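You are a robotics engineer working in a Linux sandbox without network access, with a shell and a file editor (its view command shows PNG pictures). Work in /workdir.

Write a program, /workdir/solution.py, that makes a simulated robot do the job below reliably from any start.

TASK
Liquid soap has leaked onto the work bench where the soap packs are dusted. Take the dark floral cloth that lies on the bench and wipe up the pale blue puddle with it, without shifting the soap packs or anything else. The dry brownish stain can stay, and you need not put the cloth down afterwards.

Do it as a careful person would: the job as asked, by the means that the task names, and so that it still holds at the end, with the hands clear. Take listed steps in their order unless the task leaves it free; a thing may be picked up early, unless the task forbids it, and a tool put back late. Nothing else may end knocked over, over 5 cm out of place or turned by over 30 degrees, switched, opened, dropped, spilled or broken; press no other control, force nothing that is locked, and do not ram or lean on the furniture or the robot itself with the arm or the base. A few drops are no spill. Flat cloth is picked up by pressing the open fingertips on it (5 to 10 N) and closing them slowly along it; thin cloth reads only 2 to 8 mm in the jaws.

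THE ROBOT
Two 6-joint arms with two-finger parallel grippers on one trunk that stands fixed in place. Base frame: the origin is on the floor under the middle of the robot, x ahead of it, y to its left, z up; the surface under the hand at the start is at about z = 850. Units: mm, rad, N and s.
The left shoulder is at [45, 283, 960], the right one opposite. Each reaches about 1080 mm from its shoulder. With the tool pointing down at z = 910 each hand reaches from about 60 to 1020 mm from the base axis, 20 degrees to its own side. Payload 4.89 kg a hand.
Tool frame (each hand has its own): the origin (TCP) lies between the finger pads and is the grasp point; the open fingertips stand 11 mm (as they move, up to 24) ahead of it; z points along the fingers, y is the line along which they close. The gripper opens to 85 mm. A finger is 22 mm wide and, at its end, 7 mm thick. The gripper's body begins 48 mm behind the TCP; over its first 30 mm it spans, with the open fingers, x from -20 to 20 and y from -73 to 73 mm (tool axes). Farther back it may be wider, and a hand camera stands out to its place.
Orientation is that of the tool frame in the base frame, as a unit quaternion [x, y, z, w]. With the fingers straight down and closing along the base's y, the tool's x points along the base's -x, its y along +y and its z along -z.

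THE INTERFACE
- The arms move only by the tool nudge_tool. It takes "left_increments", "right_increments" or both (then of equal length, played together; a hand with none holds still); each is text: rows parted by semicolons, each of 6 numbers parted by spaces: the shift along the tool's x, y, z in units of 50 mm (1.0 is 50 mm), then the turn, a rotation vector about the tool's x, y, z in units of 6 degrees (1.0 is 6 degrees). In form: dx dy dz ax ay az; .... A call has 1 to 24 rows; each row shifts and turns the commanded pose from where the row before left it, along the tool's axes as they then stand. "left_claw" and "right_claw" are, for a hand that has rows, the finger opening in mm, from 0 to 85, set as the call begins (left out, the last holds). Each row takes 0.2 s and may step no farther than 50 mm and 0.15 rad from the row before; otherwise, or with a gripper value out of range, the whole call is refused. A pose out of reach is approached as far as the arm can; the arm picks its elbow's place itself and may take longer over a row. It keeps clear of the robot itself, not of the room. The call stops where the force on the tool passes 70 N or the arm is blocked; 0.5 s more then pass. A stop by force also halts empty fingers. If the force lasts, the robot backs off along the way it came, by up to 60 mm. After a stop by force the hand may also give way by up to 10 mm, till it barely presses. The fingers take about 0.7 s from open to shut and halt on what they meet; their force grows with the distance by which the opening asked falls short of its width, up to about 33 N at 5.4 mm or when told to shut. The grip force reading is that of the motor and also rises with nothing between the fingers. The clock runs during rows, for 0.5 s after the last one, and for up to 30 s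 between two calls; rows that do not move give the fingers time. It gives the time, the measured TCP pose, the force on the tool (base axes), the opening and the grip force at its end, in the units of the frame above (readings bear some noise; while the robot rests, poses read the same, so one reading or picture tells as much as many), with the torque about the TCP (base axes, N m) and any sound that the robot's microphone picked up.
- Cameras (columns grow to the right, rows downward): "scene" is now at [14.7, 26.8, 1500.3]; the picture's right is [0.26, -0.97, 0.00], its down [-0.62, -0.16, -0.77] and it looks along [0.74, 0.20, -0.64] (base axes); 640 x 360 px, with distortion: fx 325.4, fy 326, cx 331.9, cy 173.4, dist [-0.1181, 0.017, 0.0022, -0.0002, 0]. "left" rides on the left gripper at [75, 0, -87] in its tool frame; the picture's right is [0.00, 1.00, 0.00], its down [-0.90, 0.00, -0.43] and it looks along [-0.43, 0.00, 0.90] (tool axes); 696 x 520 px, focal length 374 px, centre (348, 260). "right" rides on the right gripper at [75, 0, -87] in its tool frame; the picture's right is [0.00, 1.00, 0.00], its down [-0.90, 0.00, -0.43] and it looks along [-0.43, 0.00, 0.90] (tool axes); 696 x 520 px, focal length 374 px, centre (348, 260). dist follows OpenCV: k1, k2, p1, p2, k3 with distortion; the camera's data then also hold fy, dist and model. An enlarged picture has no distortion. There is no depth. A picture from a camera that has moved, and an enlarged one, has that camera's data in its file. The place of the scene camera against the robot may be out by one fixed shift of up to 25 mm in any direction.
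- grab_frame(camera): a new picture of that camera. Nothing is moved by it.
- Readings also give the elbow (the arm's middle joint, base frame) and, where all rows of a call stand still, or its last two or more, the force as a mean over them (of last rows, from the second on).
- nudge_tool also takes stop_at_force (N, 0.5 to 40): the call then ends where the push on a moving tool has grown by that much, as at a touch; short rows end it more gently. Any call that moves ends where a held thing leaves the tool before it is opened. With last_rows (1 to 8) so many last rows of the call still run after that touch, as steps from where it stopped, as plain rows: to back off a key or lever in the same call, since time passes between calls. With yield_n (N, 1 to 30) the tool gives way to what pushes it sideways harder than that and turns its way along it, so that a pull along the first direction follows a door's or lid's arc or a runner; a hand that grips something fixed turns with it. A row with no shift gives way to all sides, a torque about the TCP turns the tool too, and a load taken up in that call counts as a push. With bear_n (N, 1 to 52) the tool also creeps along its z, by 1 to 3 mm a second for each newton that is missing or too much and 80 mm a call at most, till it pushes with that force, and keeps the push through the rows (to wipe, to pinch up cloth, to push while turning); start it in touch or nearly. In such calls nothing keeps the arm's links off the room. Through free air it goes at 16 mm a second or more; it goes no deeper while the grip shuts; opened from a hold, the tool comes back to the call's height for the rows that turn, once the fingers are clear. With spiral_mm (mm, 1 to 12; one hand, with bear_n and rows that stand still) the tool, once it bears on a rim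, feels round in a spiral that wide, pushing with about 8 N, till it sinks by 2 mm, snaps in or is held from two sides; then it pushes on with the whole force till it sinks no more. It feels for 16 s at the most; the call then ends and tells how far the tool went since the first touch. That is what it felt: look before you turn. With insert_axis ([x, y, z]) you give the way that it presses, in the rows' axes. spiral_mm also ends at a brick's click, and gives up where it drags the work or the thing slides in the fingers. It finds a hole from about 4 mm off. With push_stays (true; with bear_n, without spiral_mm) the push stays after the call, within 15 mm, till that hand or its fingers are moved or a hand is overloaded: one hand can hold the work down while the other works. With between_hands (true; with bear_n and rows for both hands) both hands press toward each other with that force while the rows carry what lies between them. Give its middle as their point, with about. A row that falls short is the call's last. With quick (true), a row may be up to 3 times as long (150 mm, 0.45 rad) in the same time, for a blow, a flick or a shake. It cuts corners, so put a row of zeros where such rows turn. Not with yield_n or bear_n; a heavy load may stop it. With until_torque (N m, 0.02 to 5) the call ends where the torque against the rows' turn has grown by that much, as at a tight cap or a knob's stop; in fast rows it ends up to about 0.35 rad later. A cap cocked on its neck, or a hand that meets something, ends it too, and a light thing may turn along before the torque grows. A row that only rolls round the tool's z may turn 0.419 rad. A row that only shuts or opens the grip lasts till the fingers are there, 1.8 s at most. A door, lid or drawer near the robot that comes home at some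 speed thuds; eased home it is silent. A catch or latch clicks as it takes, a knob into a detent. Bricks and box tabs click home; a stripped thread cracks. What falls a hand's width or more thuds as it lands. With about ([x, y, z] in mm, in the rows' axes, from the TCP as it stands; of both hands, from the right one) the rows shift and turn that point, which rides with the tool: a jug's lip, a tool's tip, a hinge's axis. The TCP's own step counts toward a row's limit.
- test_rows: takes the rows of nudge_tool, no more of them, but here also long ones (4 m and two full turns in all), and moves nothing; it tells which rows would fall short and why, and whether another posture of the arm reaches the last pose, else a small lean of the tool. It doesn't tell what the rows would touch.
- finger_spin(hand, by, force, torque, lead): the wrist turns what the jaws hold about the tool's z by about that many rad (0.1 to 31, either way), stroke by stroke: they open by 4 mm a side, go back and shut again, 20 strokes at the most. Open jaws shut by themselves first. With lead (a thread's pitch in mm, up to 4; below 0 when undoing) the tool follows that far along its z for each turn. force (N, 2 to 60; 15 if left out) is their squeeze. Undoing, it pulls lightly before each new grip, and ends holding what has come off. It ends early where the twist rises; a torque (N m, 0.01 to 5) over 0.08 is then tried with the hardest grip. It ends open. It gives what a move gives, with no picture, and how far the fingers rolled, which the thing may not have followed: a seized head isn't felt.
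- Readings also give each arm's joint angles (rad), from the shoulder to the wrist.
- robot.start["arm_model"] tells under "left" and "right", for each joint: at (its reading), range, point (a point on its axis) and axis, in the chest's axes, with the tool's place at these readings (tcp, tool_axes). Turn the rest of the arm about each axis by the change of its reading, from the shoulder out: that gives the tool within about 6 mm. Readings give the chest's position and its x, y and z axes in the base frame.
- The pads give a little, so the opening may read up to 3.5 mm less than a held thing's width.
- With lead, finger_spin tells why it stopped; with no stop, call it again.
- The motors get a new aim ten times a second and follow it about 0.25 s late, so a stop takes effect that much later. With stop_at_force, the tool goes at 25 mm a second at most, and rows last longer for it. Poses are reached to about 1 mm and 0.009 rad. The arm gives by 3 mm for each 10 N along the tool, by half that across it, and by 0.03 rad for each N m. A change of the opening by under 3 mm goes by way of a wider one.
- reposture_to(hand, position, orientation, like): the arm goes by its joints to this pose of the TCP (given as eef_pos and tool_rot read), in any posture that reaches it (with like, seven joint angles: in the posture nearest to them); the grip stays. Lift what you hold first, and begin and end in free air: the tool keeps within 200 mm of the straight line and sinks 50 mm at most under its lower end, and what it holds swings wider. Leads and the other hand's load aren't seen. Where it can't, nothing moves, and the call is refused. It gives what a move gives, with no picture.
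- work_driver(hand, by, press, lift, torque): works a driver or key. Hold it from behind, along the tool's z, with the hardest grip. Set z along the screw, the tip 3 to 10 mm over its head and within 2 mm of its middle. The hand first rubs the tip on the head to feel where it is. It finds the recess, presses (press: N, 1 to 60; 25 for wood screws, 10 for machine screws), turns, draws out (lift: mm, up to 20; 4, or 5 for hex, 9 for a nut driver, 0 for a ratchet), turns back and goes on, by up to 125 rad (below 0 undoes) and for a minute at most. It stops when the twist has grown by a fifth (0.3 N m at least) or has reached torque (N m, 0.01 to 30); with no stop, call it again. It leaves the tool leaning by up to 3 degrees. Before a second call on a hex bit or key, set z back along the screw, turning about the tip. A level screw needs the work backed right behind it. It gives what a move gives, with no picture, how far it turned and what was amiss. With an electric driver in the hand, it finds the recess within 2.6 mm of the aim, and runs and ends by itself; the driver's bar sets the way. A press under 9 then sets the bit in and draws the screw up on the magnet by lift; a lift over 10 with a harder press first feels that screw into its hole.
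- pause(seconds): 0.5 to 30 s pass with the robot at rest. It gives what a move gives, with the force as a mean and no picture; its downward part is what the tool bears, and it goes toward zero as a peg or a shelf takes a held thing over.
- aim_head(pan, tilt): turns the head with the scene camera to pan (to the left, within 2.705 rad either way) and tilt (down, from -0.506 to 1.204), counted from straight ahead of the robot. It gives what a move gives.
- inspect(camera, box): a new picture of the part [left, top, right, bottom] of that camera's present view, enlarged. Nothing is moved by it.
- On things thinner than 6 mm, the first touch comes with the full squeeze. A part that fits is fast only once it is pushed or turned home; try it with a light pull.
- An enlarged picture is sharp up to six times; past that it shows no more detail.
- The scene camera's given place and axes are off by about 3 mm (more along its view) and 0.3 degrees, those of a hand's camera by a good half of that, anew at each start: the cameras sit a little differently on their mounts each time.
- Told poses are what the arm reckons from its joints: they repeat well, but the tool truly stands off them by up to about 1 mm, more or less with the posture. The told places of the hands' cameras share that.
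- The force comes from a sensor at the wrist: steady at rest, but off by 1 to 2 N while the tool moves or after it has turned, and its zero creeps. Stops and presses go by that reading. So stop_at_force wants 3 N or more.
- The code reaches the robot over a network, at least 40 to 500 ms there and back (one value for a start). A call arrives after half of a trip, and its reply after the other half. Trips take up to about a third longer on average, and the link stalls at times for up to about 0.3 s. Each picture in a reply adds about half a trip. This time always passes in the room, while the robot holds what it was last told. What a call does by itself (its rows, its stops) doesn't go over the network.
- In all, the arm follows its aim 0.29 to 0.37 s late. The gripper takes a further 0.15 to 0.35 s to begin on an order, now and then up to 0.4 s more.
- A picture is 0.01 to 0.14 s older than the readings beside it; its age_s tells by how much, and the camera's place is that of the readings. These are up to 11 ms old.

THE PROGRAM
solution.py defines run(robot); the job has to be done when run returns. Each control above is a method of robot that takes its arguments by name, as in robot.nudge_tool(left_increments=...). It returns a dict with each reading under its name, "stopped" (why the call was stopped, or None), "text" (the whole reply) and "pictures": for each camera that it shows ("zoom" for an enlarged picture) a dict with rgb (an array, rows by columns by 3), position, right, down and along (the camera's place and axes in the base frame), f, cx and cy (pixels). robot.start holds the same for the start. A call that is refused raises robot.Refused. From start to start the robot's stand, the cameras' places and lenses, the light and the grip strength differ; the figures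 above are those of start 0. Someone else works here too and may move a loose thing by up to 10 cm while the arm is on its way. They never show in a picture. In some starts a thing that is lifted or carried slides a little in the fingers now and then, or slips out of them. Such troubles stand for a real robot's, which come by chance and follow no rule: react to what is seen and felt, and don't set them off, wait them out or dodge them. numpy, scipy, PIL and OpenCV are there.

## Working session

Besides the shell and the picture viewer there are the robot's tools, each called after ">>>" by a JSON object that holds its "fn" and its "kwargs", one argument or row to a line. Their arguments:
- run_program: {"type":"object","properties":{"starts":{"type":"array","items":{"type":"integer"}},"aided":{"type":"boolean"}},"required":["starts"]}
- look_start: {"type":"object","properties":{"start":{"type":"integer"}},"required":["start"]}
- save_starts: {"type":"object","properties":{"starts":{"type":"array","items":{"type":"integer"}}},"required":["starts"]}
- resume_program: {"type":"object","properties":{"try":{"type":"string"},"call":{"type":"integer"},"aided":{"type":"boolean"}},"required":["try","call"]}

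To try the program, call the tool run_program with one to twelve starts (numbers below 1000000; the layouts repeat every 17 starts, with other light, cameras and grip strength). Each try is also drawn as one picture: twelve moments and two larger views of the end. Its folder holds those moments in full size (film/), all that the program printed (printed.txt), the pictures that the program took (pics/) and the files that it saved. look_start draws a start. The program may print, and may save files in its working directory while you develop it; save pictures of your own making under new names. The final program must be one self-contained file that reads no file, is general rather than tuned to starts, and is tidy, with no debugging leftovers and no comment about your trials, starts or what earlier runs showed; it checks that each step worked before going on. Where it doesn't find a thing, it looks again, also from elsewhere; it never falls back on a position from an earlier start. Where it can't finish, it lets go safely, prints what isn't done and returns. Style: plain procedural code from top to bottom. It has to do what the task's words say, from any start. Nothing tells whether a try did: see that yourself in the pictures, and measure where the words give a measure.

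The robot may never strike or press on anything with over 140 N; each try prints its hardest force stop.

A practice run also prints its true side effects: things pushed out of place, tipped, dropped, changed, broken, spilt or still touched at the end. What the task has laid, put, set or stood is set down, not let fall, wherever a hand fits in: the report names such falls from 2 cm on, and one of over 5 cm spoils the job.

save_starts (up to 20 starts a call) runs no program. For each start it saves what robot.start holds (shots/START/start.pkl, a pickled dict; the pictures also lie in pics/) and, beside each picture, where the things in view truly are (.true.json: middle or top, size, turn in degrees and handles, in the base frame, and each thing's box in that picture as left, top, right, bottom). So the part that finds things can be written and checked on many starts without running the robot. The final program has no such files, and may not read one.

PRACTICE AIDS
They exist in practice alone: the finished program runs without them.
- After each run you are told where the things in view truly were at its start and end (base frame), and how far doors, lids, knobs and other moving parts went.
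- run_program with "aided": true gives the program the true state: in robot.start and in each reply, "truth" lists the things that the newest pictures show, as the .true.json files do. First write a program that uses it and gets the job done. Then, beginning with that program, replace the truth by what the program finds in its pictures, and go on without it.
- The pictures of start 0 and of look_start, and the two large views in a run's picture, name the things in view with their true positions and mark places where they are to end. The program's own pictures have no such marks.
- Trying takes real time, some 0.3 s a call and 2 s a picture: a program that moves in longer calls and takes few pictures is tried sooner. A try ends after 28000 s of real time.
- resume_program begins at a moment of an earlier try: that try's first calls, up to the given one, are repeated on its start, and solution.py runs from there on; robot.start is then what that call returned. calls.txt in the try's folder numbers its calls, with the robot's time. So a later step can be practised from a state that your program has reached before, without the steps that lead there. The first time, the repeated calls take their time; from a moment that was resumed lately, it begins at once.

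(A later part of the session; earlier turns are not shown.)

View /workdir/dev/m0.png

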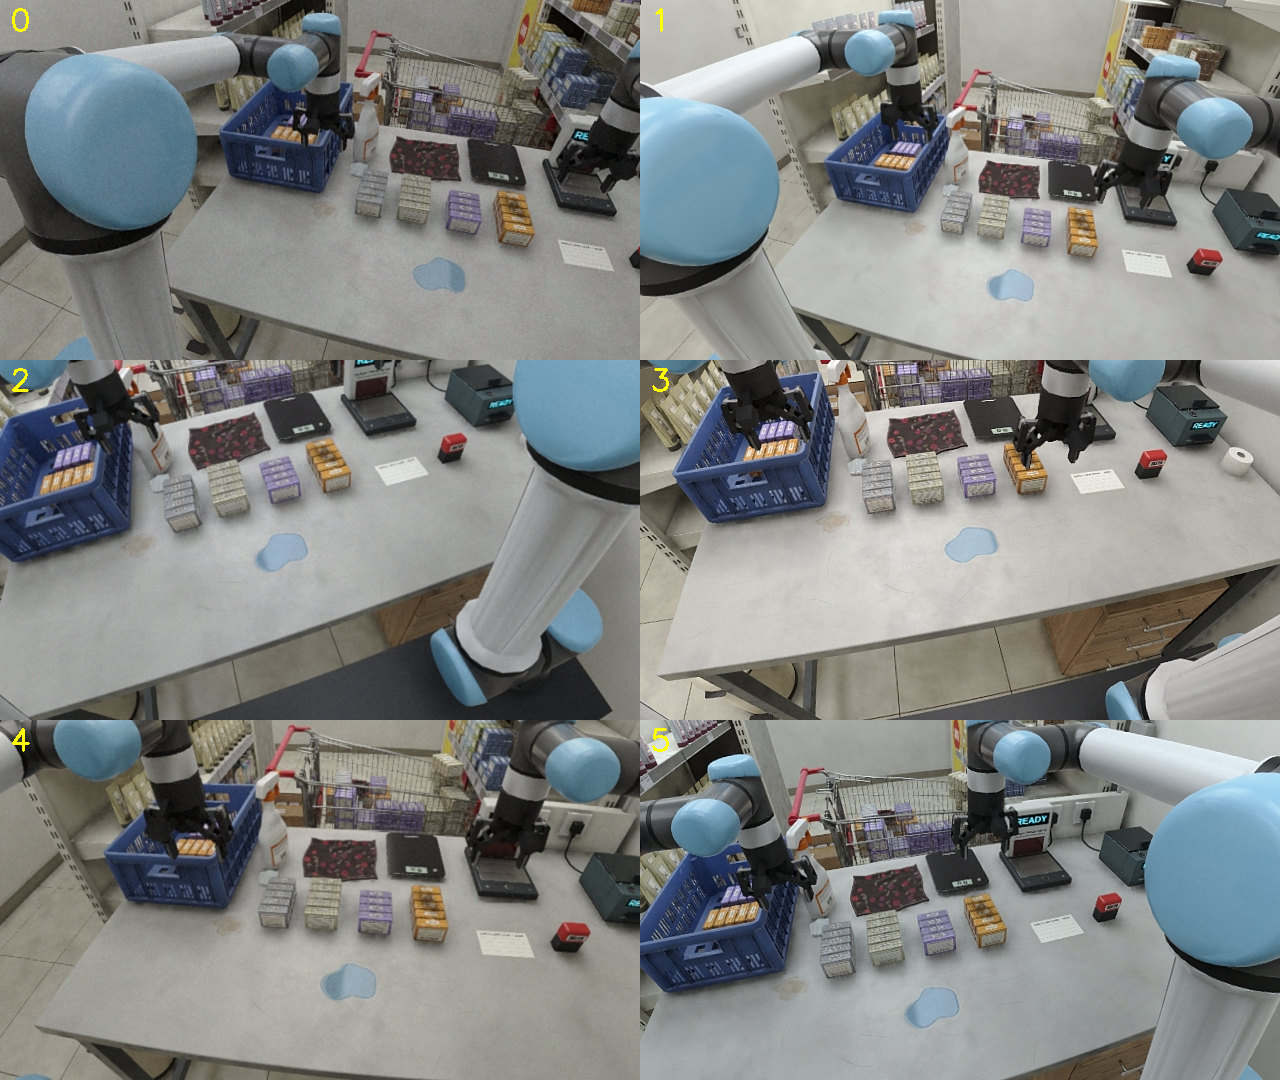

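View /workdir/dev/m1.png

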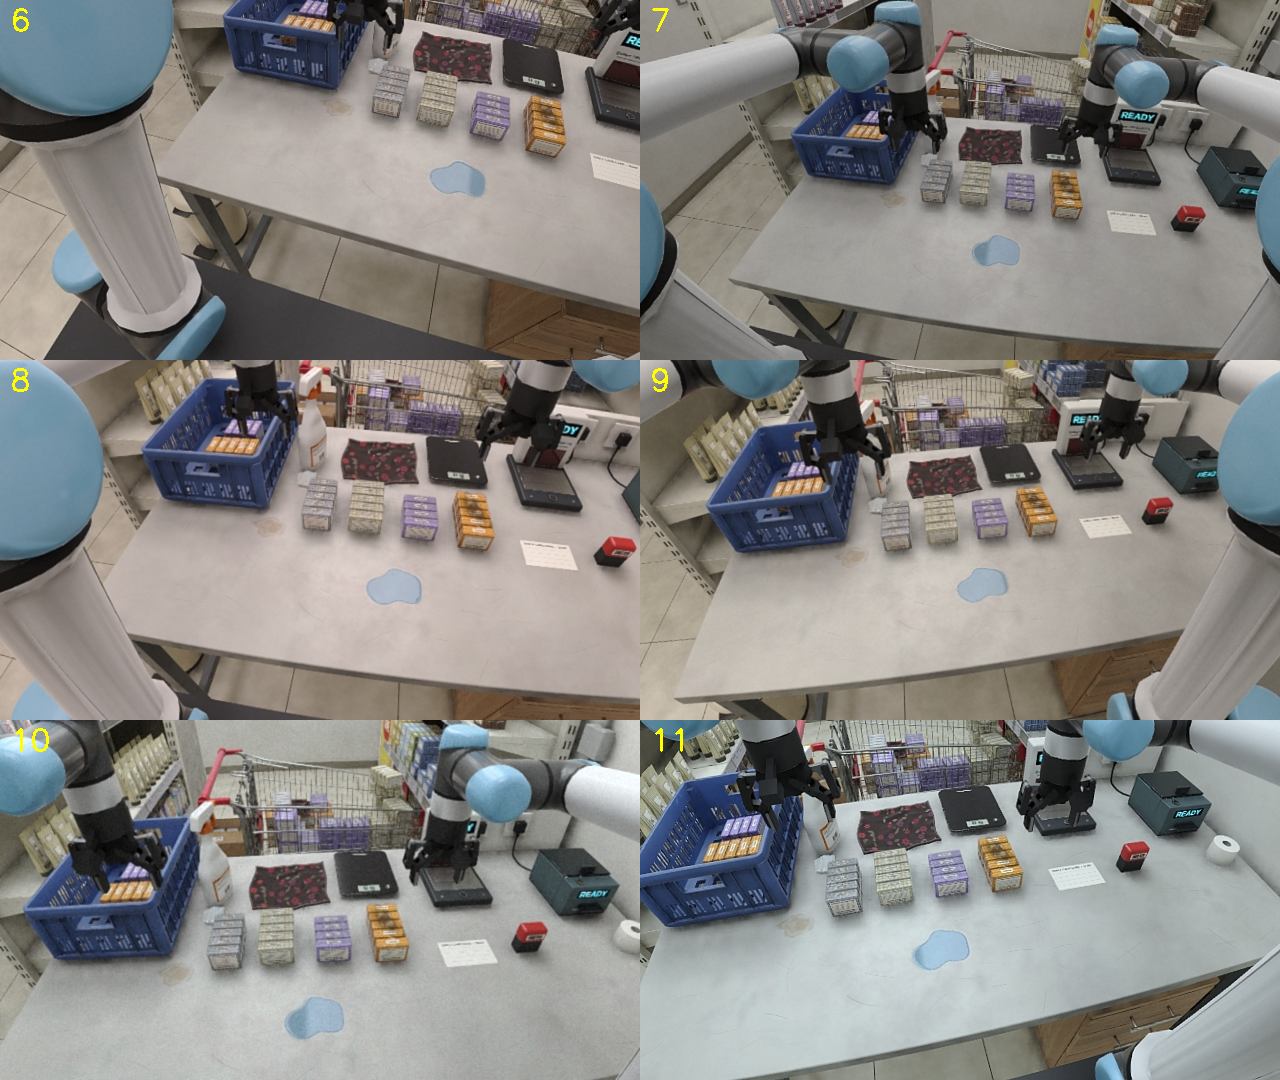

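View /workdir/dev/m2.png

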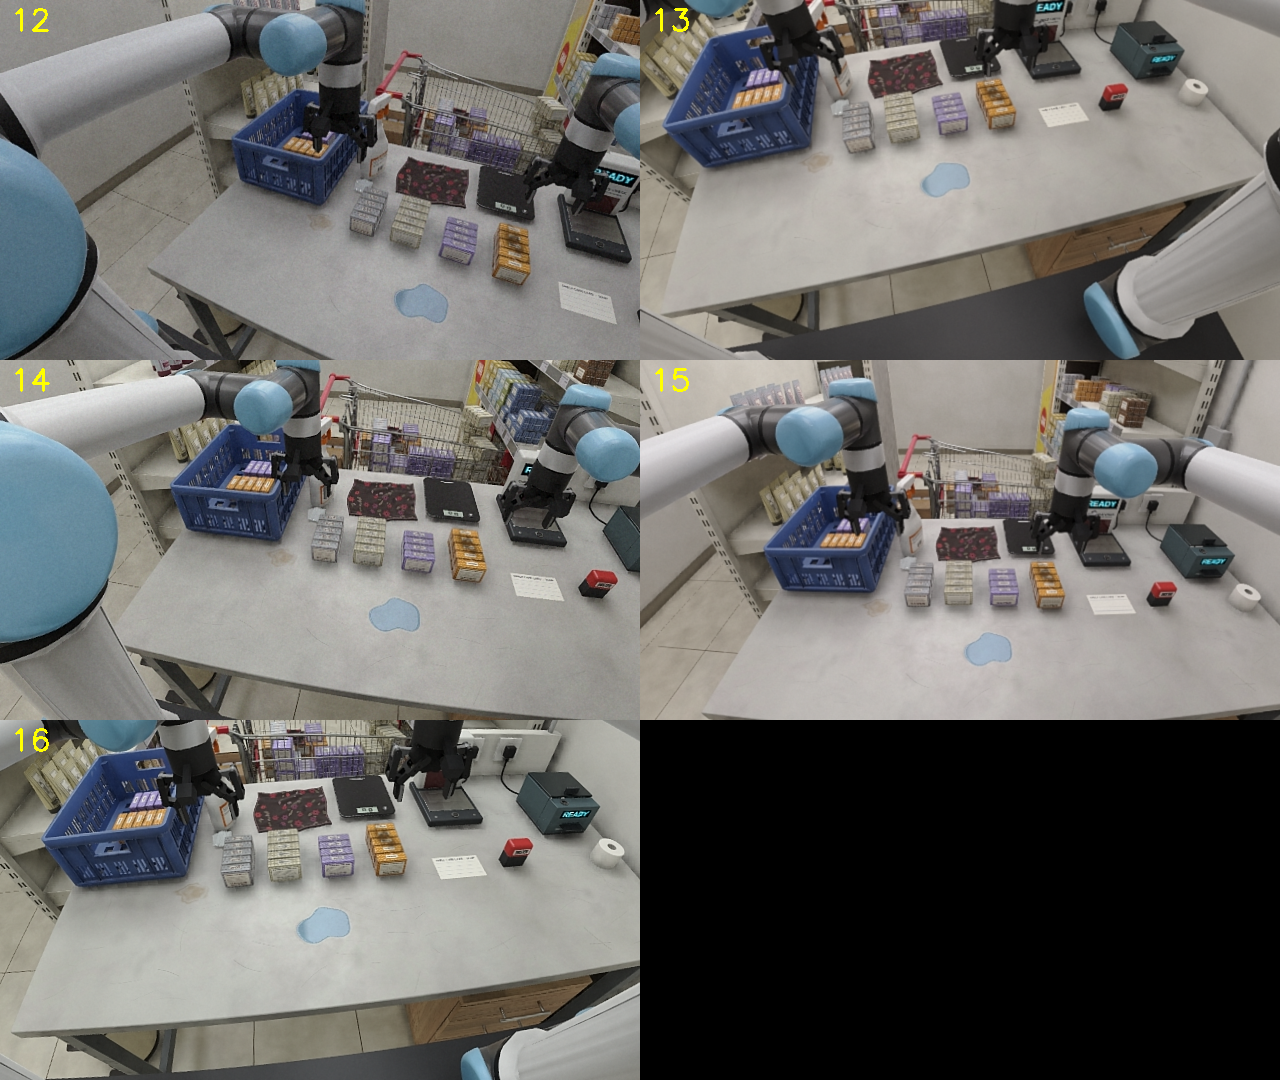

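```bash
cd /workdir; python3 -c "
import json,glob
for s in range(17):
    T={}
    for f in glob.glob(f'shots/{s}/pics/*.true.json'):
        for t in json.load(open(f))['things']: T[t['name']]=t
    print('---',s)
    for n in sorted(T):
        t=T[n]
        if 'moves' in t: continue
        print('  ',n,t['centre'],t.get('size',''),t.get('yaw',''),t.get('corners','') if 'cloth' in n else '')
"
```

```text
--- 0
   aqua soap pack [950.0, 380.0, 890.0] [81.0, 102.0, 56.0] -180.0 
   dusty aqua soap pack [670.0, -150.0, 878.0] [81.0, 102.0, 56.0] 90.0 
   dusty lemon soap pack [690.0, -20.0, 878.0] [81.0, 138.0, 56.0] 90.0 
   dusty rose soap pack [680.0, 95.0, 879.0] [72.0, 132.0, 59.0] 90.0 
   herbal soap pack [850.0, 380.0, 890.0] [76.0, 145.0, 56.0] 180.0 
   plastic crate [860.0, 380.0, 935.0] [400.0, 300.0, 170.0] -180.0 
   self-inking stamp [620.0, -620.0, 894.0] [64.0, 36.0, 64.0] -90.0 
   shelf care card [620.0, -470.0, 850.0] [127.0, 76.0, 0.0] -90.0 
   spare floral cloth [915.0, -46.0, 854.0]   [[817.0, 54.0, 853.0], [829.0, -159.0, 853.0], [1028.0, -152.0, 855.0], [1017.0, 60.0, 856.0]]
   spray bottle [890.0, 150.0, 985.0] [111.0, 58.0, 270.0] 160.0 
   sticky herbal soap pack [680.0, -280.0, 878.0] [76.0, 145.0, 56.0] 90.0 
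   wad of shrink film [800.0, 153.0, 855.0]   
--- 1
   aqua soap pack [900.0, 480.0, 890.0] [81.0, 102.0, 56.0] -180.0 
   dusty aqua soap pack [620.0, -50.0, 878.0] [81.0, 102.0, 56.0] 90.0 
   dusty lemon soap pack [640.0, 80.0, 878.0] [81.0, 138.0, 56.0] 90.0 
   dusty rose soap pack [630.0, 195.0, 879.0] [72.0, 132.0, 59.0] 90.0 
   herbal soap pack [800.0, 480.0, 890.0] [76.0, 145.0, 56.0] 180.0 
   plastic crate [810.0, 480.0, 935.0] [400.0, 300.0, 170.0] -180.0 
   self-inking stamp [570.0, -520.0, 894.0] [64.0, 36.0, 64.0] -90.0 
   shelf care card [570.0, -370.0, 850.0] [127.0, 76.0, 0.0] -90.0 
   spare floral cloth [865.0, 54.0, 854.0]   [[767.0, 154.0, 853.0], [779.0, -59.0, 853.0], [978.0, -52.0, 855.0], [967.0, 160.0, 856.0]]
   spray bottle [840.0, 250.0, 985.0] [111.0, 58.0, 270.0] 160.0 
   sticky herbal soap pack [630.0, -180.0, 878.0] [76.0, 145.0, 56.0] 90.0 
   wad of shrink film [750.0, 253.0, 855.0]   
--- 2
   dusty aqua soap pack [620.0, -100.0, 878.0] [81.0, 102.0, 56.0] 90.0 
   dusty lemon soap pack [640.0, 30.0, 878.0] [81.0, 138.0, 56.0] 90.0 
   dusty rose soap pack [630.0, 145.0, 879.0] [72.0, 132.0, 59.0] 90.0 
   herbal soap pack [800.0, 430.0, 890.0] [76.0, 145.0, 56.0] -180.0 
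   plastic crate [810.0, 430.0, 935.0] [400.0, 300.0, 170.0] -180.0 
   price checker [838.0, -470.0, 950.0] [170.0, 215.0, 200.0] 90.0 
   self-inking stamp [570.0, -570.0, 894.0] [64.0, 36.0, 64.0] -90.0 
   shelf care card [570.0, -420.0, 850.0] [127.0, 76.0, 0.0] -90.0 
   spare floral cloth [865.0, 4.0, 854.0]   [[767.0, 104.0, 853.0], [779.0, -109.0, 853.0], [978.0, -101.0, 855.0], [967.0, 111.0, 856.0]]
   spray bottle [840.0, 200.0, 985.0] [111.0, 58.0, 270.0] 160.0 
   sticky herbal soap pack [630.0, -230.0, 878.0] [76.0, 145.0, 56.0] 90.0 
   wad of shrink film [749.0, 203.0, 855.0]   
--- 3
   aqua soap pack [950.0, 380.0, 890.0] [81.0, 102.0, 56.0] -180.0 
   dusty aqua soap pack [670.0, -150.0, 878.0] [81.0, 102.0, 56.0] 90.0 
   dusty lemon soap pack [690.0, -20.0, 878.0] [81.0, 138.0, 56.0] 90.0 
   dusty rose soap pack [680.0, 95.0, 879.0] [72.0, 132.0, 59.0] 90.0 
   herbal soap pack [850.0, 380.0, 890.0] [76.0, 145.0, 56.0] 180.0 
   plastic crate [860.0, 380.0, 935.0] [400.0, 300.0, 170.0] -180.0 
   self-inking stamp [620.0, -620.0, 894.0] [64.0, 36.0, 64.0] -90.0 
   shelf care card [620.0, -470.0, 850.0] [127.0, 76.0, 0.0] -90.0 
   spare floral cloth [915.0, -46.0, 854.0]   [[817.0, 54.0, 853.0], [829.0, -159.0, 853.0], [1028.0, -152.0, 855.0], [1017.0, 60.0, 856.0]]
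   spray bottle [890.0, 150.0, 985.0] [111.0, 58.0, 270.0] 160.0 
   sticky herbal soap pack [680.0, -280.0, 878.0] [76.0, 145.0, 56.0] 90.0 
   wad of shrink film [800.0, 153.0, 855.0]   
--- 4
   dusty aqua soap pack [620.0, -50.0, 878.0] [81.0, 102.0, 56.0] 90.0 
   dusty lemon soap pack [640.0, 80.0, 878.0] [81.0, 138.0, 56.0] 90.0 
   dusty rose soap pack [630.0, 195.0, 879.0] [72.0, 132.0, 59.0] 90.0 
   kitchen scale [900.0, -170.0, 859.0] [170.0, 220.0, 18.0] -90.0 
   plastic crate [810.0, 480.0, 935.0] [400.0, 300.0, 170.0] -180.0 
   price checker [838.0, -420.0, 950.0] [170.0, 215.0, 200.0] 90.0 
   self-inking stamp [570.0, -520.0, 894.0] [64.0, 36.0, 64.0] -90.0 
   shelf care card [570.0, -370.0, 850.0] [127.0, 76.0, 0.0] -90.0 
   spare floral cloth [865.0, 54.0, 854.0]   [[767.0, 154.0, 853.0], [779.0, -59.0, 853.0], [978.0, -52.0, 855.0], [967.0, 160.0, 856.0]]
   spray bottle [840.0, 250.0, 985.0] [111.0, 58.0, 270.0] 160.0 
   sticky herbal soap pack [630.0, -180.0, 878.0] [76.0, 145.0, 56.0] 90.0 
   wad of shrink film [750.0, 253.0, 855.0]   
--- 5
   aqua soap pack [900.0, 430.0, 890.0] [81.0, 102.0, 56.0] -180.0 
   dusty aqua soap pack [620.0, -100.0, 878.0] [81.0, 102.0, 56.0] 90.0 
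   dusty lemon soap pack [640.0, 30.0, 878.0] [81.0, 138.0, 56.0] 90.0 
   dusty rose soap pack [630.0, 145.0, 879.0] [72.0, 132.0, 59.0] 90.0 
   herbal soap pack [800.0, 430.0, 890.0] [76.0, 145.0, 56.0] 180.0 
   kitchen scale [900.0, -220.0, 859.0] [170.0, 220.0, 18.0] -90.0 
   plastic crate [810.0, 430.0, 935.0] [400.0, 300.0, 170.0] -180.0 
   price checker [838.0, -470.0, 950.0] [170.0, 215.0, 200.0] 90.0 
   shelf care card [570.0, -420.0, 850.0] [127.0, 76.0, 0.0] -90.0 
   spare floral cloth [865.0, 4.0, 854.0]   [[767.0, 104.0, 853.0], [779.0, -109.0, 853.0], [978.0, -102.0, 855.0], [967.0, 110.0, 856.0]]
   spray bottle [840.0, 200.0, 985.0] [111.0, 58.0, 270.0] 160.0 
   sticky herbal soap pack [630.0, -230.0, 878.0] [76.0, 145.0, 56.0] 90.0 
   wad of shrink film [750.0, 203.0, 855.0]   
--- 6
   dusty aqua soap pack [670.0, -150.0, 878.0] [81.0, 102.0, 56.0] 90.0 
   dusty lemon soap pack [690.0, -20.0, 878.0] [81.0, 138.0, 56.0] 90.0 
   dusty rose soap pack [680.0, 95.0, 879.0] [72.0, 132.0, 59.0] 90.0 
   herbal soap pack [850.0, 380.0, 890.0] [76.0, 145.0, 56.0] -180.0 
   kitchen scale [950.0, -270.0, 859.0] [170.0, 220.0, 18.0] -90.0 
   plastic crate [860.0, 380.0, 935.0] [400.0, 300.0, 170.0] -180.0 
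   self-inking stamp [620.0, -620.0, 894.0] [64.0, 36.0, 64.0] -90.0 
   shelf care card [620.0, -470.0, 850.0] [127.0, 76.0, 0.0] -90.0 
   spare floral cloth [915.0, -46.0, 854.0]   [[817.0, 54.0, 853.0], [829.0, -159.0, 853.0], [1028.0, -151.0, 855.0], [1017.0, 61.0, 856.0]]
   spray bottle [890.0, 150.0, 985.0] [111.0, 58.0, 270.0] 160.0 
   sticky herbal soap pack [680.0, -280.0, 878.0] [76.0, 145.0, 56.0] 90.0 
   wad of shrink film [800.0, 153.0, 855.0]   
--- 7
   dusty aqua soap pack [620.0, -50.0, 878.0] [81.0, 102.0, 56.0] 90.0 
   dusty lemon soap pack [640.0, 80.0, 878.0] [81.0, 138.0, 56.0] 90.0 
   dusty rose soap pack [630.0, 195.0, 879.0] [72.0, 132.0, 59.0] 90.0 
   kitchen scale [900.0, -170.0, 859.0] [170.0, 220.0, 18.0] -90.0 
   plastic crate [810.0, 480.0, 935.0] [400.0, 300.0, 170.0] -180.0 
   price checker [838.0, -420.0, 950.0] [170.0, 215.0, 200.0] 90.0 
   self-inking stamp [570.0, -520.0, 894.0] [64.0, 36.0, 64.0] -90.0 
   shelf care card [570.0, -370.0, 850.0] [127.0, 76.0, 0.0] -90.0 
   spare floral cloth [865.0, 54.0, 854.0]   [[767.0, 154.0, 853.0], [779.0, -59.0, 853.0], [978.0, -52.0, 855.0], [967.0, 160.0, 856.0]]
   spray bottle [840.0, 250.0, 985.0] [111.0, 58.0, 270.0] 160.0 
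   sticky herbal soap pack [630.0, -180.0, 878.0] [76.0, 145.0, 56.0] 90.0 
   wad of shrink film [750.0, 253.0, 855.0]   
--- 8
   aqua soap pack [900.0, 430.0, 890.0] [81.0, 102.0, 56.0] -180.0 
   dusty aqua soap pack [620.0, -100.0, 878.0] [81.0, 102.0, 56.0] 90.0 
   dusty lemon soap pack [640.0, 30.0, 878.0] [81.0, 138.0, 56.0] 90.0 
   dusty rose soap pack [630.0, 145.0, 879.0] [72.0, 132.0, 59.0] 90.0 
   herbal soap pack [800.0, 430.0, 890.0] [76.0, 145.0, 56.0] 180.0 
   kitchen scale [900.0, -220.0, 859.0] [170.0, 220.0, 18.0] -90.0 
   plastic crate [810.0, 430.0, 935.0] [400.0, 300.0, 170.0] -180.0 
   self-inking stamp [570.0, -570.0, 894.0] [64.0, 36.0, 64.0] -90.0 
   shelf care card [570.0, -420.0, 850.0] [127.0, 76.0, 0.0] -90.0 
   spare floral cloth [865.0, 4.0, 854.0]   [[767.0, 104.0, 853.0], [779.0, -109.0, 853.0], [978.0, -102.0, 855.0], [967.0, 110.0, 856.0]]
   spray bottle [840.0, 200.0, 985.0] [111.0, 58.0, 270.0] 160.0 
   sticky herbal soap pack [630.0, -230.0, 878.0] [76.0, 145.0, 56.0] 90.0 
   wad of shrink film [750.0, 203.0, 855.0]   
--- 9
   dusty aqua soap pack [670.0, -150.0, 878.0] [81.0, 102.0, 56.0] 90.0 
   dusty lemon soap pack [690.0, -20.0, 878.0] [81.0, 138.0, 56.0] 90.0 
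   dusty rose soap pack [680.0, 95.0, 879.0] [72.0, 132.0, 59.0] 90.0 
   kitchen scale [950.0, -270.0, 859.0] [170.0, 220.0, 18.0] -90.0 
   price checker [888.0, -520.0, 950.0] [170.0, 215.0, 200.0] 90.0 
   self-inking stamp [620.0, -620.0, 894.0] [64.0, 36.0, 64.0] -90.0 
   shelf care card [620.0, -470.0, 850.0] [127.0, 76.0, 0.0] -90.0 
   spare floral cloth [915.0, -46.0, 854.0]   [[817.0, 54.0, 853.0], [829.0, -159.0, 853.0], [1028.0, -152.0, 855.0], [1017.0, 60.0, 856.0]]
   spray bottle [890.0, 150.0, 985.0] [111.0, 58.0, 270.0] 160.0 
   sticky herbal soap pack [680.0, -280.0, 878.0] [76.0, 145.0, 56.0] 90.0 
   wad of shrink film [800.0, 153.0, 855.0]   
--- 10
   dusty aqua soap pack [620.0, -50.0, 878.0] [81.0, 102.0, 56.0] 90.0 
   dusty lemon soap pack [640.0, 80.0, 878.0] [81.0, 138.0, 56.0] 90.0 
   dusty rose soap pack [630.0, 195.0, 879.0] [72.0, 132.0, 59.0] 90.0 
   kitchen scale [900.0, -170.0, 859.0] [170.0, 220.0, 18.0] -90.0 
   plastic crate [810.0, 480.0, 935.0] [400.0, 300.0, 170.0] -180.0 
   price checker [838.0, -420.0, 950.0] [170.0, 215.0, 200.0] 90.0 
   self-inking stamp [570.0, -520.0, 894.0] [64.0, 36.0, 64.0] -90.0 
   shelf care card [570.0, -370.0, 850.0] [127.0, 76.0, 0.0] -90.0 
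   spare floral cloth [865.0, 54.0, 854.0]   [[767.0, 154.0, 853.0], [779.0, -59.0, 853.0], [978.0, -52.0, 855.0], [967.0, 160.0, 856.0]]
   spray bottle [840.0, 250.0, 985.0] [111.0, 58.0, 270.0] 160.0 
   sticky herbal soap pack [630.0, -180.0, 878.0] [76.0, 145.0, 56.0] 90.0 
   wad of shrink film [750.0, 253.0, 855.0]   
--- 11
   dusty aqua soap pack [620.0, -100.0, 878.0] [81.0, 102.0, 56.0] 90.0 
   dusty lemon soap pack [640.0, 30.0, 878.0] [81.0, 138.0, 56.0] 90.0 
   dusty rose soap pack [630.0, 145.0, 879.0] [72.0, 132.0, 59.0] 90.0 
   kitchen scale [900.0, -220.0, 859.0] [170.0, 220.0, 18.0] -90.0 
   price checker [838.0, -470.0, 950.0] [170.0, 215.0, 200.0] 90.0 
   self-inking stamp [570.0, -570.0, 894.0] [64.0, 36.0, 64.0] -90.0 
   shelf care card [570.0, -420.0, 850.0] [127.0, 76.0, 0.0] -90.0 
   spare floral cloth [865.0, 4.0, 854.0]   [[767.0, 104.0, 853.0], [779.0, -109.0, 853.0], [978.0, -102.0, 855.0], [967.0, 110.0, 856.0]]
   spray bottle [840.0, 200.0, 985.0] [111.0, 58.0, 270.0] 160.0 
   sticky herbal soap pack [630.0, -230.0, 878.0] [76.0, 145.0, 56.0] 90.0 
   wad of shrink film [750.0, 203.0, 855.0]   
--- 12
   dusty aqua soap pack [620.0, -50.0, 878.0] [81.0, 102.0, 56.0] 90.0 
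   dusty lemon soap pack [640.0, 80.0, 878.0] [81.0, 138.0, 56.0] 90.0 
   dusty rose soap pack [630.0, 195.0, 879.0] [72.0, 132.0, 59.0] 90.0 
   kitchen scale [900.0, -170.0, 859.0] [170.0, 220.0, 18.0] -90.0 
   price checker [838.0, -420.0, 950.0] [170.0, 215.0, 200.0] 90.0 
   self-inking stamp [570.0, -520.0, 894.0] [64.0, 36.0, 64.0] -90.0 
   shelf care card [570.0, -370.0, 850.0] [127.0, 76.0, 0.0] -90.0 
   spare floral cloth [865.0, 54.0, 854.0]   [[767.0, 154.0, 853.0], [779.0, -59.0, 853.0], [978.0, -52.0, 855.0], [967.0, 160.0, 856.0]]
   spray bottle [840.0, 250.0, 985.0] [111.0, 58.0, 270.0] 160.0 
   sticky herbal soap pack [630.0, -180.0, 878.0] [76.0, 145.0, 56.0] 90.0 
   wad of shrink film [750.0, 253.0, 855.0]   
--- 13
   dusty aqua soap pack [620.0, -100.0, 878.0] [81.0, 102.0, 56.0] 90.0 
   dusty lemon soap pack [640.0, 30.0, 878.0] [81.0, 138.0, 56.0] 90.0 
   dusty rose soap pack [630.0, 145.0, 879.0] [72.0, 132.0, 59.0] 90.0 
   herbal soap pack [800.0, 430.0, 890.0] [76.0, 145.0, 56.0] 180.0 
   kitchen scale [900.0, -220.0, 859.0] [170.0, 220.0, 18.0] -90.0 
   plastic crate [810.0, 430.0, 935.0] [400.0, 300.0, 170.0] -180.0 
   self-inking stamp [570.0, -570.0, 894.0] [64.0, 36.0, 64.0] -90.0 
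   shelf care card [570.0, -420.0, 850.0] [127.0, 76.0, 0.0] -90.0 
   spare floral cloth [865.0, 4.0, 854.0]   [[767.0, 104.0, 853.0], [779.0, -109.0, 853.0], [978.0, -102.0, 855.0], [967.0, 110.0, 856.0]]
   spray bottle [840.0, 200.0, 985.0] [111.0, 58.0, 270.0] 160.0 
   sticky herbal soap pack [630.0, -230.0, 878.0] [76.0, 145.0, 56.0] 90.0 
   wad of shrink film [750.0, 203.0, 855.0]   
--- 14
   dusty aqua soap pack [620.0, -100.0, 878.0] [81.0, 102.0, 56.0] 90.0 
   dusty lemon soap pack [640.0, 30.0, 878.0] [81.0, 138.0, 56.0] 90.0 
   dusty rose soap pack [630.0, 145.0, 879.0] [72.0, 132.0, 59.0] 90.0 
   kitchen scale [900.0, -220.0, 859.0] [170.0, 220.0, 18.0] -90.0 
   plastic crate [810.0, 430.0, 935.0] [400.0, 300.0, 170.0] -180.0 
   price checker [838.0, -470.0, 950.0] [170.0, 215.0, 200.0] 90.0 
   self-inking stamp [570.0, -570.0, 894.0] [64.0, 36.0, 64.0] -90.0 
   shelf care card [570.0, -420.0, 850.0] [127.0, 76.0, 0.0] -90.0 
   spare floral cloth [865.0, 4.0, 854.0]   [[767.0, 104.0, 853.0], [779.0, -109.0, 853.0], [978.0, -101.0, 855.0], [967.0, 111.0, 856.0]]
   spray bottle [840.0, 200.0, 985.0] [111.0, 58.0, 270.0] 160.0 
   sticky herbal soap pack [630.0, -230.0, 878.0] [76.0, 145.0, 56.0] 90.0 
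   wad of shrink film [749.0, 203.0, 855.0]   
--- 15
   dusty aqua soap pack [620.0, -100.0, 878.0] [81.0, 102.0, 56.0] 90.0 
   dusty lemon soap pack [640.0, 30.0, 878.0] [81.0, 138.0, 56.0] 90.0 
   dusty rose soap pack [630.0, 145.0, 879.0] [72.0, 132.0, 59.0] 90.0 
   herbal soap pack [800.0, 430.0, 890.0] [76.0, 145.0, 56.0] 180.0 
   kitchen scale [900.0, -220.0, 859.0] [170.0, 220.0, 18.0] -90.0 
   plastic crate [810.0, 430.0, 935.0] [400.0, 300.0, 170.0] -180.0 
   self-inking stamp [570.0, -570.0, 894.0] [64.0, 36.0, 64.0] -90.0 
   shelf care card [570.0, -420.0, 850.0] [127.0, 76.0, 0.0] -90.0 
   spare floral cloth [865.0, 4.0, 854.0]   [[767.0, 104.0, 853.0], [779.0, -109.0, 853.0], [978.0, -102.0, 855.0], [967.0, 110.0, 856.0]]
   spray bottle [840.0, 200.0, 985.0] [111.0, 58.0, 270.0] 160.0 
   sticky herbal soap pack [630.0, -230.0, 878.0] [76.0, 145.0, 56.0] 90.0 
   wad of shrink film [750.0, 203.0, 855.0]   
--- 16
   dusty aqua soap pack [620.0, -100.0, 878.0] [81.0, 102.0, 56.0] 90.0 
   dusty lemon soap pack [640.0, 30.0, 878.0] [81.0, 138.0, 56.0] 90.0 
   dusty rose soap pack [630.0, 145.0, 879.0] [72.0, 132.0, 59.0] 90.0 
   herbal soap pack [800.0, 430.0, 890.0] [76.0, 145.0, 56.0] 180.0 
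   plastic crate [810.0, 430.0, 935.0] [400.0, 300.0, 170.0] -180.0 
   self-inking stamp [570.0, -570.0, 894.0] [64.0, 36.0, 64.0] -90.0 
   shelf care card [570.0, -420.0, 850.0] [127.0, 76.0, 0.0] -90.0 
   spare floral cloth [865.0, 4.0, 854.0]   [[767.0, 104.0, 853.0], [779.0, -109.0, 853.0], [978.0, -102.0, 855.0], [967.0, 110.0, 856.0]]
   spray bottle [840.0, 200.0, 985.0] [111.0, 58.0, 270.0] 160.0 
   sticky herbal soap pack [630.0, -230.0, 878.0] [76.0, 145.0, 56.0] 90.0 
   wad of shrink film [750.0, 203.0, 855.0]   
```

```bash
cd /workdir; cat > dev/lib.py <<'E'
import pickle,cv2,json,numpy as np
def project(pic,P):
    d=P-np.asarray(pic['position'])
    z=d@np.asarray(pic['along']); zz=np.maximum(z,1)
    x=d@np.asarray(pic['right'])/zz; y=d@np.asarray(pic['down'])/zz
    r2=x*x+y*y
    if pic.get('dist') is not None:
        k1,k2,p1,p2,k3=pic['dist']
        k=1+k1*r2+k2*r2**2+k3*r2**3
        x,y=x*k+2*p1*x*y+p2*(r2+2*x*x),y*k+p1*(r2+2*y*y)+2*p2*x*y
    u=pic['f']*x+pic['cx']; v=pic.get('fy',pic['f'])*y+pic['cy']
    bad=(z<1)|(r2>2.2)
    return np.where(bad,-1,u),np.where(bad,-1,v)
def top(pic,x0=250,x1=1150,y0=-500,y1=500,z=850,s=1.):
    X,Y=np.meshgrid(np.arange(x1,x0,-s),np.arange(y1,y0,-s),indexing='ij')
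    u,v=project(pic,np.dstack([X,Y,X*0+z]))
    return cv2.remap(pic['rgb'],u.astype('f4'),v.astype('f4'),cv2.INTER_LINEAR),X,Y
def load(p):
    d=json.load(open(p[:-4]+'.json')); d['rgb']=cv2.imread(p)[:,:,::-1].copy()
    for k in ('position','right','down','along'): d[k]=np.array(d[k])
    return d
def start(s): return pickle.load(open(f'/workdir/shots/{s}/start.pkl','rb'))
def grid(ims,n):
    ims=list(ims)
    while len(ims)%n: ims.append(ims[0]*0)
    return np.vstack([np.hstack(ims[i:i+n]) for i in range(0,len(ims),n)])
def save(p,im): cv2.imwrite(p,np.ascontiguousarray(im[:,:,::-1]))
E
cd dev; python3 -c "
from lib import *
ims=[]
for s in range(17):
    p=start(s)['pictures']['scene']
    im,X,Y=top(p,300,1100,-350,350)
    f=cv2.GaussianBlur(im.astype('f4'),(0,0),2)+1
    b=np.log(f[...,2]/f[...,0]); m=(b-np.median(b[X<550])>0.18)&(X<600)&(abs(Y)<250)
    n,l,st,c=cv2.connectedComponentsWithStats(m.astype('u1')); k=1+st[1:,4].argmax(); m=l==k
    print(s,X[m].min(),X[m].max(),Y[m].min(),Y[m].max(),m.sum(),X[m].mean().round(),Y[m].mean().round())
    ims.append(cv2.resize(im,None,fx=.6,fy=.6))
save('t.png',grid(ims[:6],3))
"
```

```text
0 435.0 525.0 -164.0 -49.0 7683 478.0 -109.0
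1 383.0 474.0 -42.0 72.0 7690 427.0 13.0
2 383.0 474.0 -120.0 -5.0 7743 427.0 -65.0
3 437.0 527.0 -172.0 -56.0 7702 480.0 -117.0
4 397.0 490.0 -41.0 73.0 7766 442.0 14.0
5 390.0 481.0 -114.0 2.0 7848 434.0 -58.0
6 465.0 557.0 -159.0 -42.0 7949 509.0 -104.0
7 402.0 494.0 -43.0 71.0 7646 446.0 11.0
8 383.0 474.0 -121.0 -5.0 7701 426.0 -66.0
9 434.0 525.0 -169.0 -52.0 7801 478.0 -113.0
10 376.0 466.0 -61.0 53.0 7525 419.0 -6.0
11 391.0 482.0 -109.0 7.0 7856 434.0 -53.0
12 393.0 485.0 -45.0 70.0 7837 437.0 10.0
13 396.0 487.0 -117.0 -1.0 7763 439.0 -62.0
14 395.0 487.0 -122.0 -5.0 7842 439.0 -66.0
15 412.0 502.0 -103.0 12.0 7689 455.0 -48.0
16 414.0 505.0 -103.0 13.0 7853 457.0 -47.0
```

View /workdir/dev/t.png

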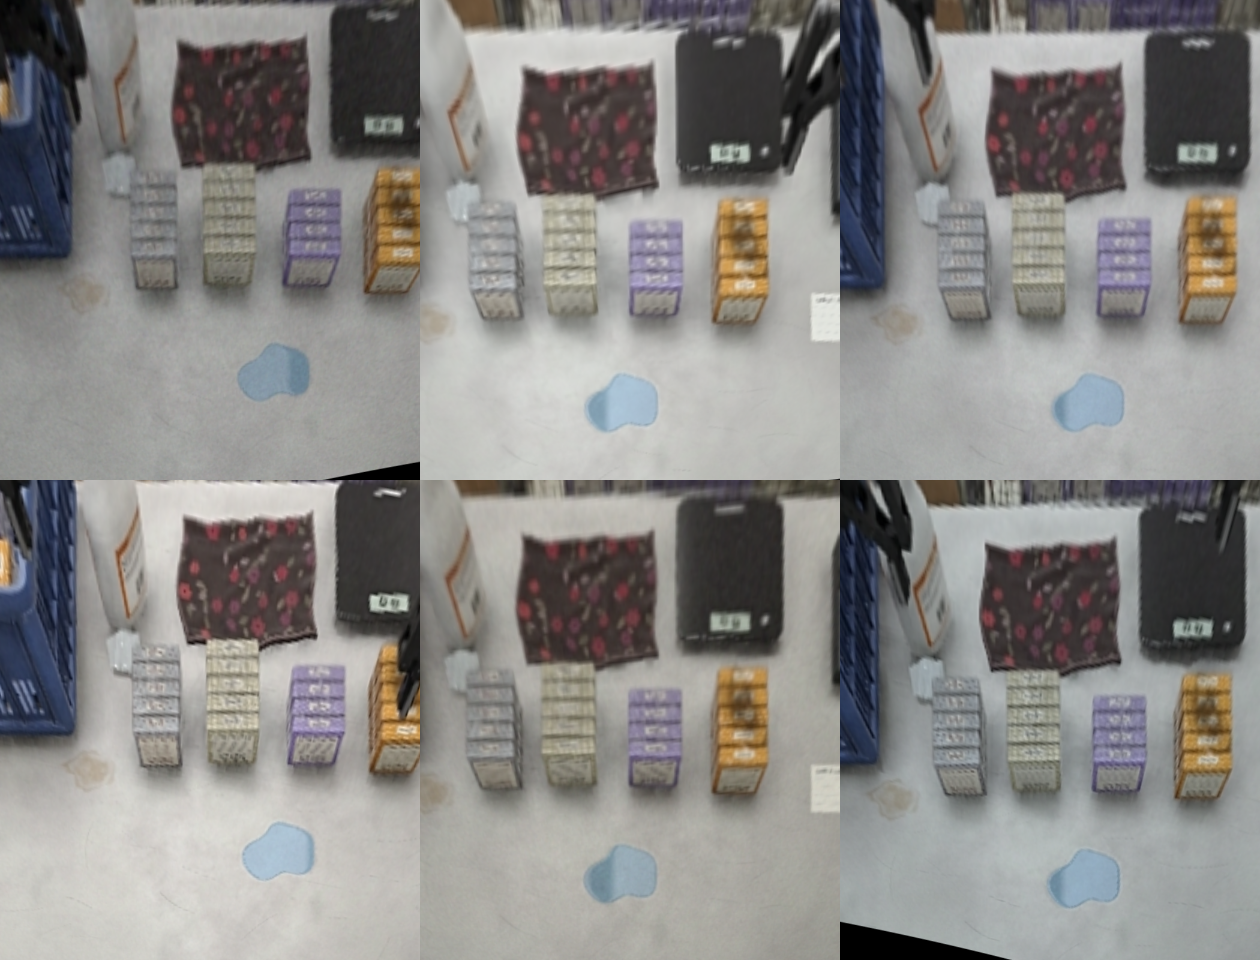

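```bash
cd /workdir; cat > dev/base.py <<'E'
import numpy as np, cv2
from scipy.spatial.transform import Rotation as Rot
S={}
def show(tag,r,h):
    print(tag,'t',r['time_s'],r[h+'_eef_pos'],'F',r[h+'_contact_force'],'M',r[h+'_moment'],'w',r[h+'_grip_width'],'gf',r[h+'_grip_force'],'stop',r['stopped'],list(r.get('pictures',{})))
def pose(h):
    return np.array(S['r'][h+'_eef_pos']),Rot.from_quat(S['r'][h+'_tool_rot'])
def down(yaw=0,lean=0):
    return Rot.from_euler('z',yaw)*Rot.from_euler('y',-lean)*Rot.from_quat([0,1,0,0])
def rows_to(p,R,pts,R1=None,step=40):
    rows=[]
    for q in pts:
        q=np.array(q,float)
        rv=(R.inv()*R1).as_rotvec() if R1 is not None else np.zeros(3)
        n=int(max(1,np.ceil(np.linalg.norm(q-p)/step),np.ceil(np.linalg.norm(rv)/0.12)))
        for i in range(n):
            rows.append(np.r_[R.inv().apply((q-p)/n)/50,np.degrees(rv/n)/6]); R=R*Rot.from_rotvec(rv/n)
        p=q
    return rows
def txt(rows): return '; '.join(' '.join(f'{v:.5f}' for v in r) for r in rows)
def play(robot,h,rows,claw=None,tag='',**kw):
    for i in range(0,len(rows),24):
        a={h+'_increments':txt(rows[i:i+24])}
        if claw is not None: a[h+'_claw']=claw
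        r=S['r']=robot.nudge_tool(**a,**kw); show(tag,r,h)
        if r['stopped']: break
    return r
def go(robot,h,pts,R1=None,step=40,**kw):
    return play(robot,h,rows_to(*pose(h),pts,R1,step),**kw)
Z=np.zeros(6)
E
cat dev/base.py > solution.py; cat >> solution.py <<'E'
def run(robot):
    h='right'
    S['r']=r=robot.aim_head(pan=0,tilt=0.8)
    print(r['text'],list(r.get('pictures',{})))
    p,R=pose(h)
    for tgt,yaw,lean in [((915,-46,862),0,0),((890,-60,862),0,0),((890,-60,1050),0,0),((915,-46,862),0.27,0.15),((915,-46,1050),0.27,0.15),((915,-46,1050),0.27,0.3),((1000,-46,862),0.27,0.4)]:
        t=robot.test_rows(right_increments=txt(rows_to(p,R,[tgt],down(yaw,lean))))
        print(tgt,yaw,lean,{k:v for k,v in t.items() if k!='truth'})
    go(robot,h,[(460,-110,1080)],down(),tag='puddle view')
    r=go(robot,h,[(840,-60,1080)],down(0.27),tag='cloth view')
    print(r['text'])
    go(robot,h,[(880,-60,940),(890,-60,885)],down(0.27),tag='above')
    r=go(robot,h,[(890,-60,850)],step=4,stop_at_force=4,tag='touch')
    print(r['text'])
    r=play(robot,h,[Z]*4,bear_n=7,tag='bear')
    print(r['text'])
    for w in (70,55,40,25,10,0):
        r=play(robot,h,[Z]*3,claw=w,bear_n=7,tag='close')
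    print(r['text'])
    p,R=pose(h)
    r=go(robot,h,[p+[-10,0,60]],step=15,tag='lift')
    r=go(robot,h,[(840,-60,1080)],step=25,tag='lift')
    print([t for t in r['truth'] if 'cloth' in t['name']])
    r=go(robot,h,[(460,-110,1080)],down(),step=30,tag='carry')
    print([t for t in r['truth'] if 'cloth' in t['name']])
    r=robot.grab_frame(camera='scene'); print(r['text'],r.keys())
    robot.grab_frame(camera='right')
E
```

```text
(no output)
```

>>> {"fn": "run_program", "kwargs": {
  "starts": [0],
  "aided": true
}}

```text
start 0: the program ran to its end; ended at 43 s after 24 calls; force stops 0; side effects: bench cloth is still touched; bench cloth was laid on the spill, not wiped over it; picture: runs/002_start0/film.png
truly, at the start (base frame, mm): spare floral cloth middle [915.0, -46.0, 854.0], its own corners [[1028.0, -152.0, 855.0], [1017.0, 60.0, 856.0], [817.0, 54.0, 853.0], [829.0, -159.0, 853.0]], 100% lying open; dusty rose soap pack middle [680.0, 95.0, 879.0], turned 90.0 degrees; sticky herbal soap pack middle [680.0, -280.0, 878.0], turned 90.0 degrees; wad of shrink film middle [800.0, 153.0, 855.0], its own corners [[783.0, 141.0, 850.0], [818.0, 184.0, 858.0], [827.0, 162.0, 859.0], [775.0, 122.0, 852.0]], 24% lying open; shelf care card middle [620.0, -470.0, 850.0], turned -90.0 degrees; spray bottle middle [890.0, 150.0, 985.0], turned 160.0 degrees; dusty aqua soap pack middle [670.0, -150.0, 878.0], turned 90.0 degrees; spray bottle trigger middle [924.0, 137.0, 1075.0], turned to -0.0 degrees (shut 0.0, open 20.0); dusty lemon soap pack middle [690.0, -20.0, 878.0], turned 90.0 degrees; plastic crate middle [860.0, 380.0, 935.0], turned -180.0 degrees; herbal soap pack middle [850.0, 380.0, 890.0], turned 180.0 degrees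; scan key middle [800.0, -520.0, 879.0], slid to -0.0 (shut 0.0, open 2.0); self-inking stamp middle [620.0, -620.0, 894.0], turned -90.0 degrees; kitchen scale tare button middle [864.0, -325.0, 869.0], slid to -0.0 (shut 0.0, open 2.0); stamp's sprung foot middle [620.0, -620.0, 869.0], slid to -0.0 (shut 0.0, open 12.0); aqua soap pack middle [950.0, 380.0, 890.0], turned -180.0 degrees
truly, at the end (base frame, mm): spare floral cloth middle [465.0, -116.0, 1017.0], its own corners [[460.0, -178.0, 957.0], [528.0, -87.0, 931.0], [426.0, -110.0, 954.0], [392.0, -146.0, 1004.0]], 25% lying open; dusty rose soap pack middle [680.0, 95.0, 879.0], turned 90.0 degrees; wad of shrink film middle [800.0, 153.0, 855.0], its own corners [[783.0, 141.0, 850.0], [818.0, 184.0, 858.0], [827.0, 162.0, 859.0], [775.0, 122.0, 852.0]], 24% lying open; spray bottle middle [890.0, 150.0, 985.0], turned 160.0 degrees; spray bottle trigger middle [924.0, 137.0, 1075.0], turned to -0.0 degrees (shut 0.0, open 20.0); dusty lemon soap pack middle [690.0, -20.0, 878.0], turned 90.0 degrees; dusty aqua soap pack middle [670.0, -150.0, 878.0], turned 90.0 degrees; plastic crate middle [860.0, 380.0, 935.0], turned -180.0 degrees; herbal soap pack middle [850.0, 380.0, 890.0], turned 180.0 degrees; sticky herbal soap pack middle [680.0, -280.0, 878.0], turned 90.0 degrees; aqua soap pack middle [950.0, 380.0, 890.0], turned -180.0 degrees
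truly, parts that move: spray bottle trigger turns from 0 (shut) to 20 (open) degrees: -0 at the start, -0 to -0 on the way, -0 at the end; scan key slides from 0 (shut) to 2 (open) mm: -0 at the start, -0 to -0 on the way, -0 at the end; kitchen scale tare button slides from 0 (shut) to 2 (open) mm: -0 at the start, -0 to -0 on the way, -0 at the end; stamp's sprung foot slides from 0 (shut) to 12 (open) mm: -0 at the start, -0 to -0 on the way, -0 at the end
.5, 870.2] F [2.0, 0.5, 8.5] M [-0.08, 0.01, -0.02] w 67.1 gf 3.0 stop None []
close t 20.3 [890.3, -60.1, 873.2] F [-0.2, -0.1, 7.4] M [-0.05, 0.05, -0.01] w 52.8 gf 1.4 stop None []
close t 22.7 [890.6, -60.1, 875.8] F [2.6, 0.0, 6.5] M [-0.03, 0.01, -0.02] w 38.0 gf 0.8 stop None []
close t 25.3 [890.3, -60.0, 877.2] F [0.2, -0.3, 7.2] M [-0.06, 0.11, -0.02] w 22.9 gf 0.6 stop None []
close t 27.7 [890.6, -59.8, 877.6] F [0.3, -0.1, 7.3] M [-0.02, 0.0, -0.01] w 8.8 gf 5.7 stop None []
close t 34.1 [890.6, -59.8, 877.6] F [0.8, -0.1, 7.2] M [-0.03, 0.06, -0.01] w 8.8 gf 6.0 stop None []
time_s: 34.1
left_eef_pos: [648.3, 221.3, 1039.2]
left_tool_rot: [0.0, 1.0, 0.0, 0.0]
left_contact_force: [0.1, 0.2, -0.3]
left_mean force: [-0.06, 0.13, -0.01]
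left_moment: [-0.02, -0.01, 0.02]
left_grip_width: 85.3
left_grip_force: 0.1
left_joint angles: [0.108, 0.297, 0.0, 1.494, 1.791, 1.571, 0.108]
left_elbow: [182.9, 400.2, 1367.1]
right_eef_pos: [890.6, -59.8, 877.6]
right_tool_rot: [-0.134, 0.991, 0.001, 0.002]
right_contact_force: [0.8, -0.1, 7.2]
right_mean force: [0.73, -0.08, 6.95]
right_moment: [-0.03, 0.06, -0.01]
right_grip_width: 8.8
right_grip_force: 6.0
right_joint angles: [0.26, 1.253, 0.0, 0.251, 1.508, 1.569, -0.009]
right_elbow: [448.1, -308.9, 1093.1]
right joints allow a turn about the tool's z of: [2.967, -2.967]
chest position: [-0.1, 0.1, 960.0]
chest axes: [[1.0, 0.0, 0.0002], [0.0, 1.0, 0.0], [-0.0002, 0.0, 1.0]]
head pan, tilt: [0.0, 0.799]
lift t 36.2 [880.0, -60.3, 933.6] F [0.2, 0.4, -0.5] M [-0.06, 0.03, -0.03] w 8.1 gf 3.6 stop None []
lift t 38.1 [855.1, -60.4, 1016.0] F [0.9, 0.3, -0.8] M [-0.02, 0.14, -0.03] w 8.1 gf 3.8 stop None []
[{'name': 'spare floral cloth', 'centre': [861.0, -64.0, 955.0], 'corners': [[796.0, -109.0, 1007.0], [909.0, -122.0, 951.0], [899.0, 5.0, 896.0], [844.0, -17.0, 904.0]], 'top_z': 1021.0, 'own_corners': [[870.0, -126.0, 896.0], [915.0, -18.0, 869.0], [821.0, -61.0, 891.0], [805.0, -114.0, 939.0]], 'lies_open': 0.26}]
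carry t 42.0 [460.0, -110.0, 1079.4] F [1.0, 0.1, -0.6] M [0.02, 0.16, -0.01] w 8.1 gf 3.0 stop None []
[{'name': 'spare floral cloth', 'centre': [465.0, -115.0, 1018.0], 'corners': [[386.0, -135.0, 1072.0], [494.0, -187.0, 1015.0], [536.0, -91.0, 933.0], [456.0, -67.0, 966.0]], 'top_z': 1084.0, 'own_corners': [[460.0, -176.0, 957.0], [536.0, -91.0, 933.0], [425.0, -106.0, 954.0], [388.0, -139.0, 1003.0]], 'lies_open': 0.26}]
taken dict_keys(['stopped', 'text', 'taken', 'truth', 'pictures'])
```

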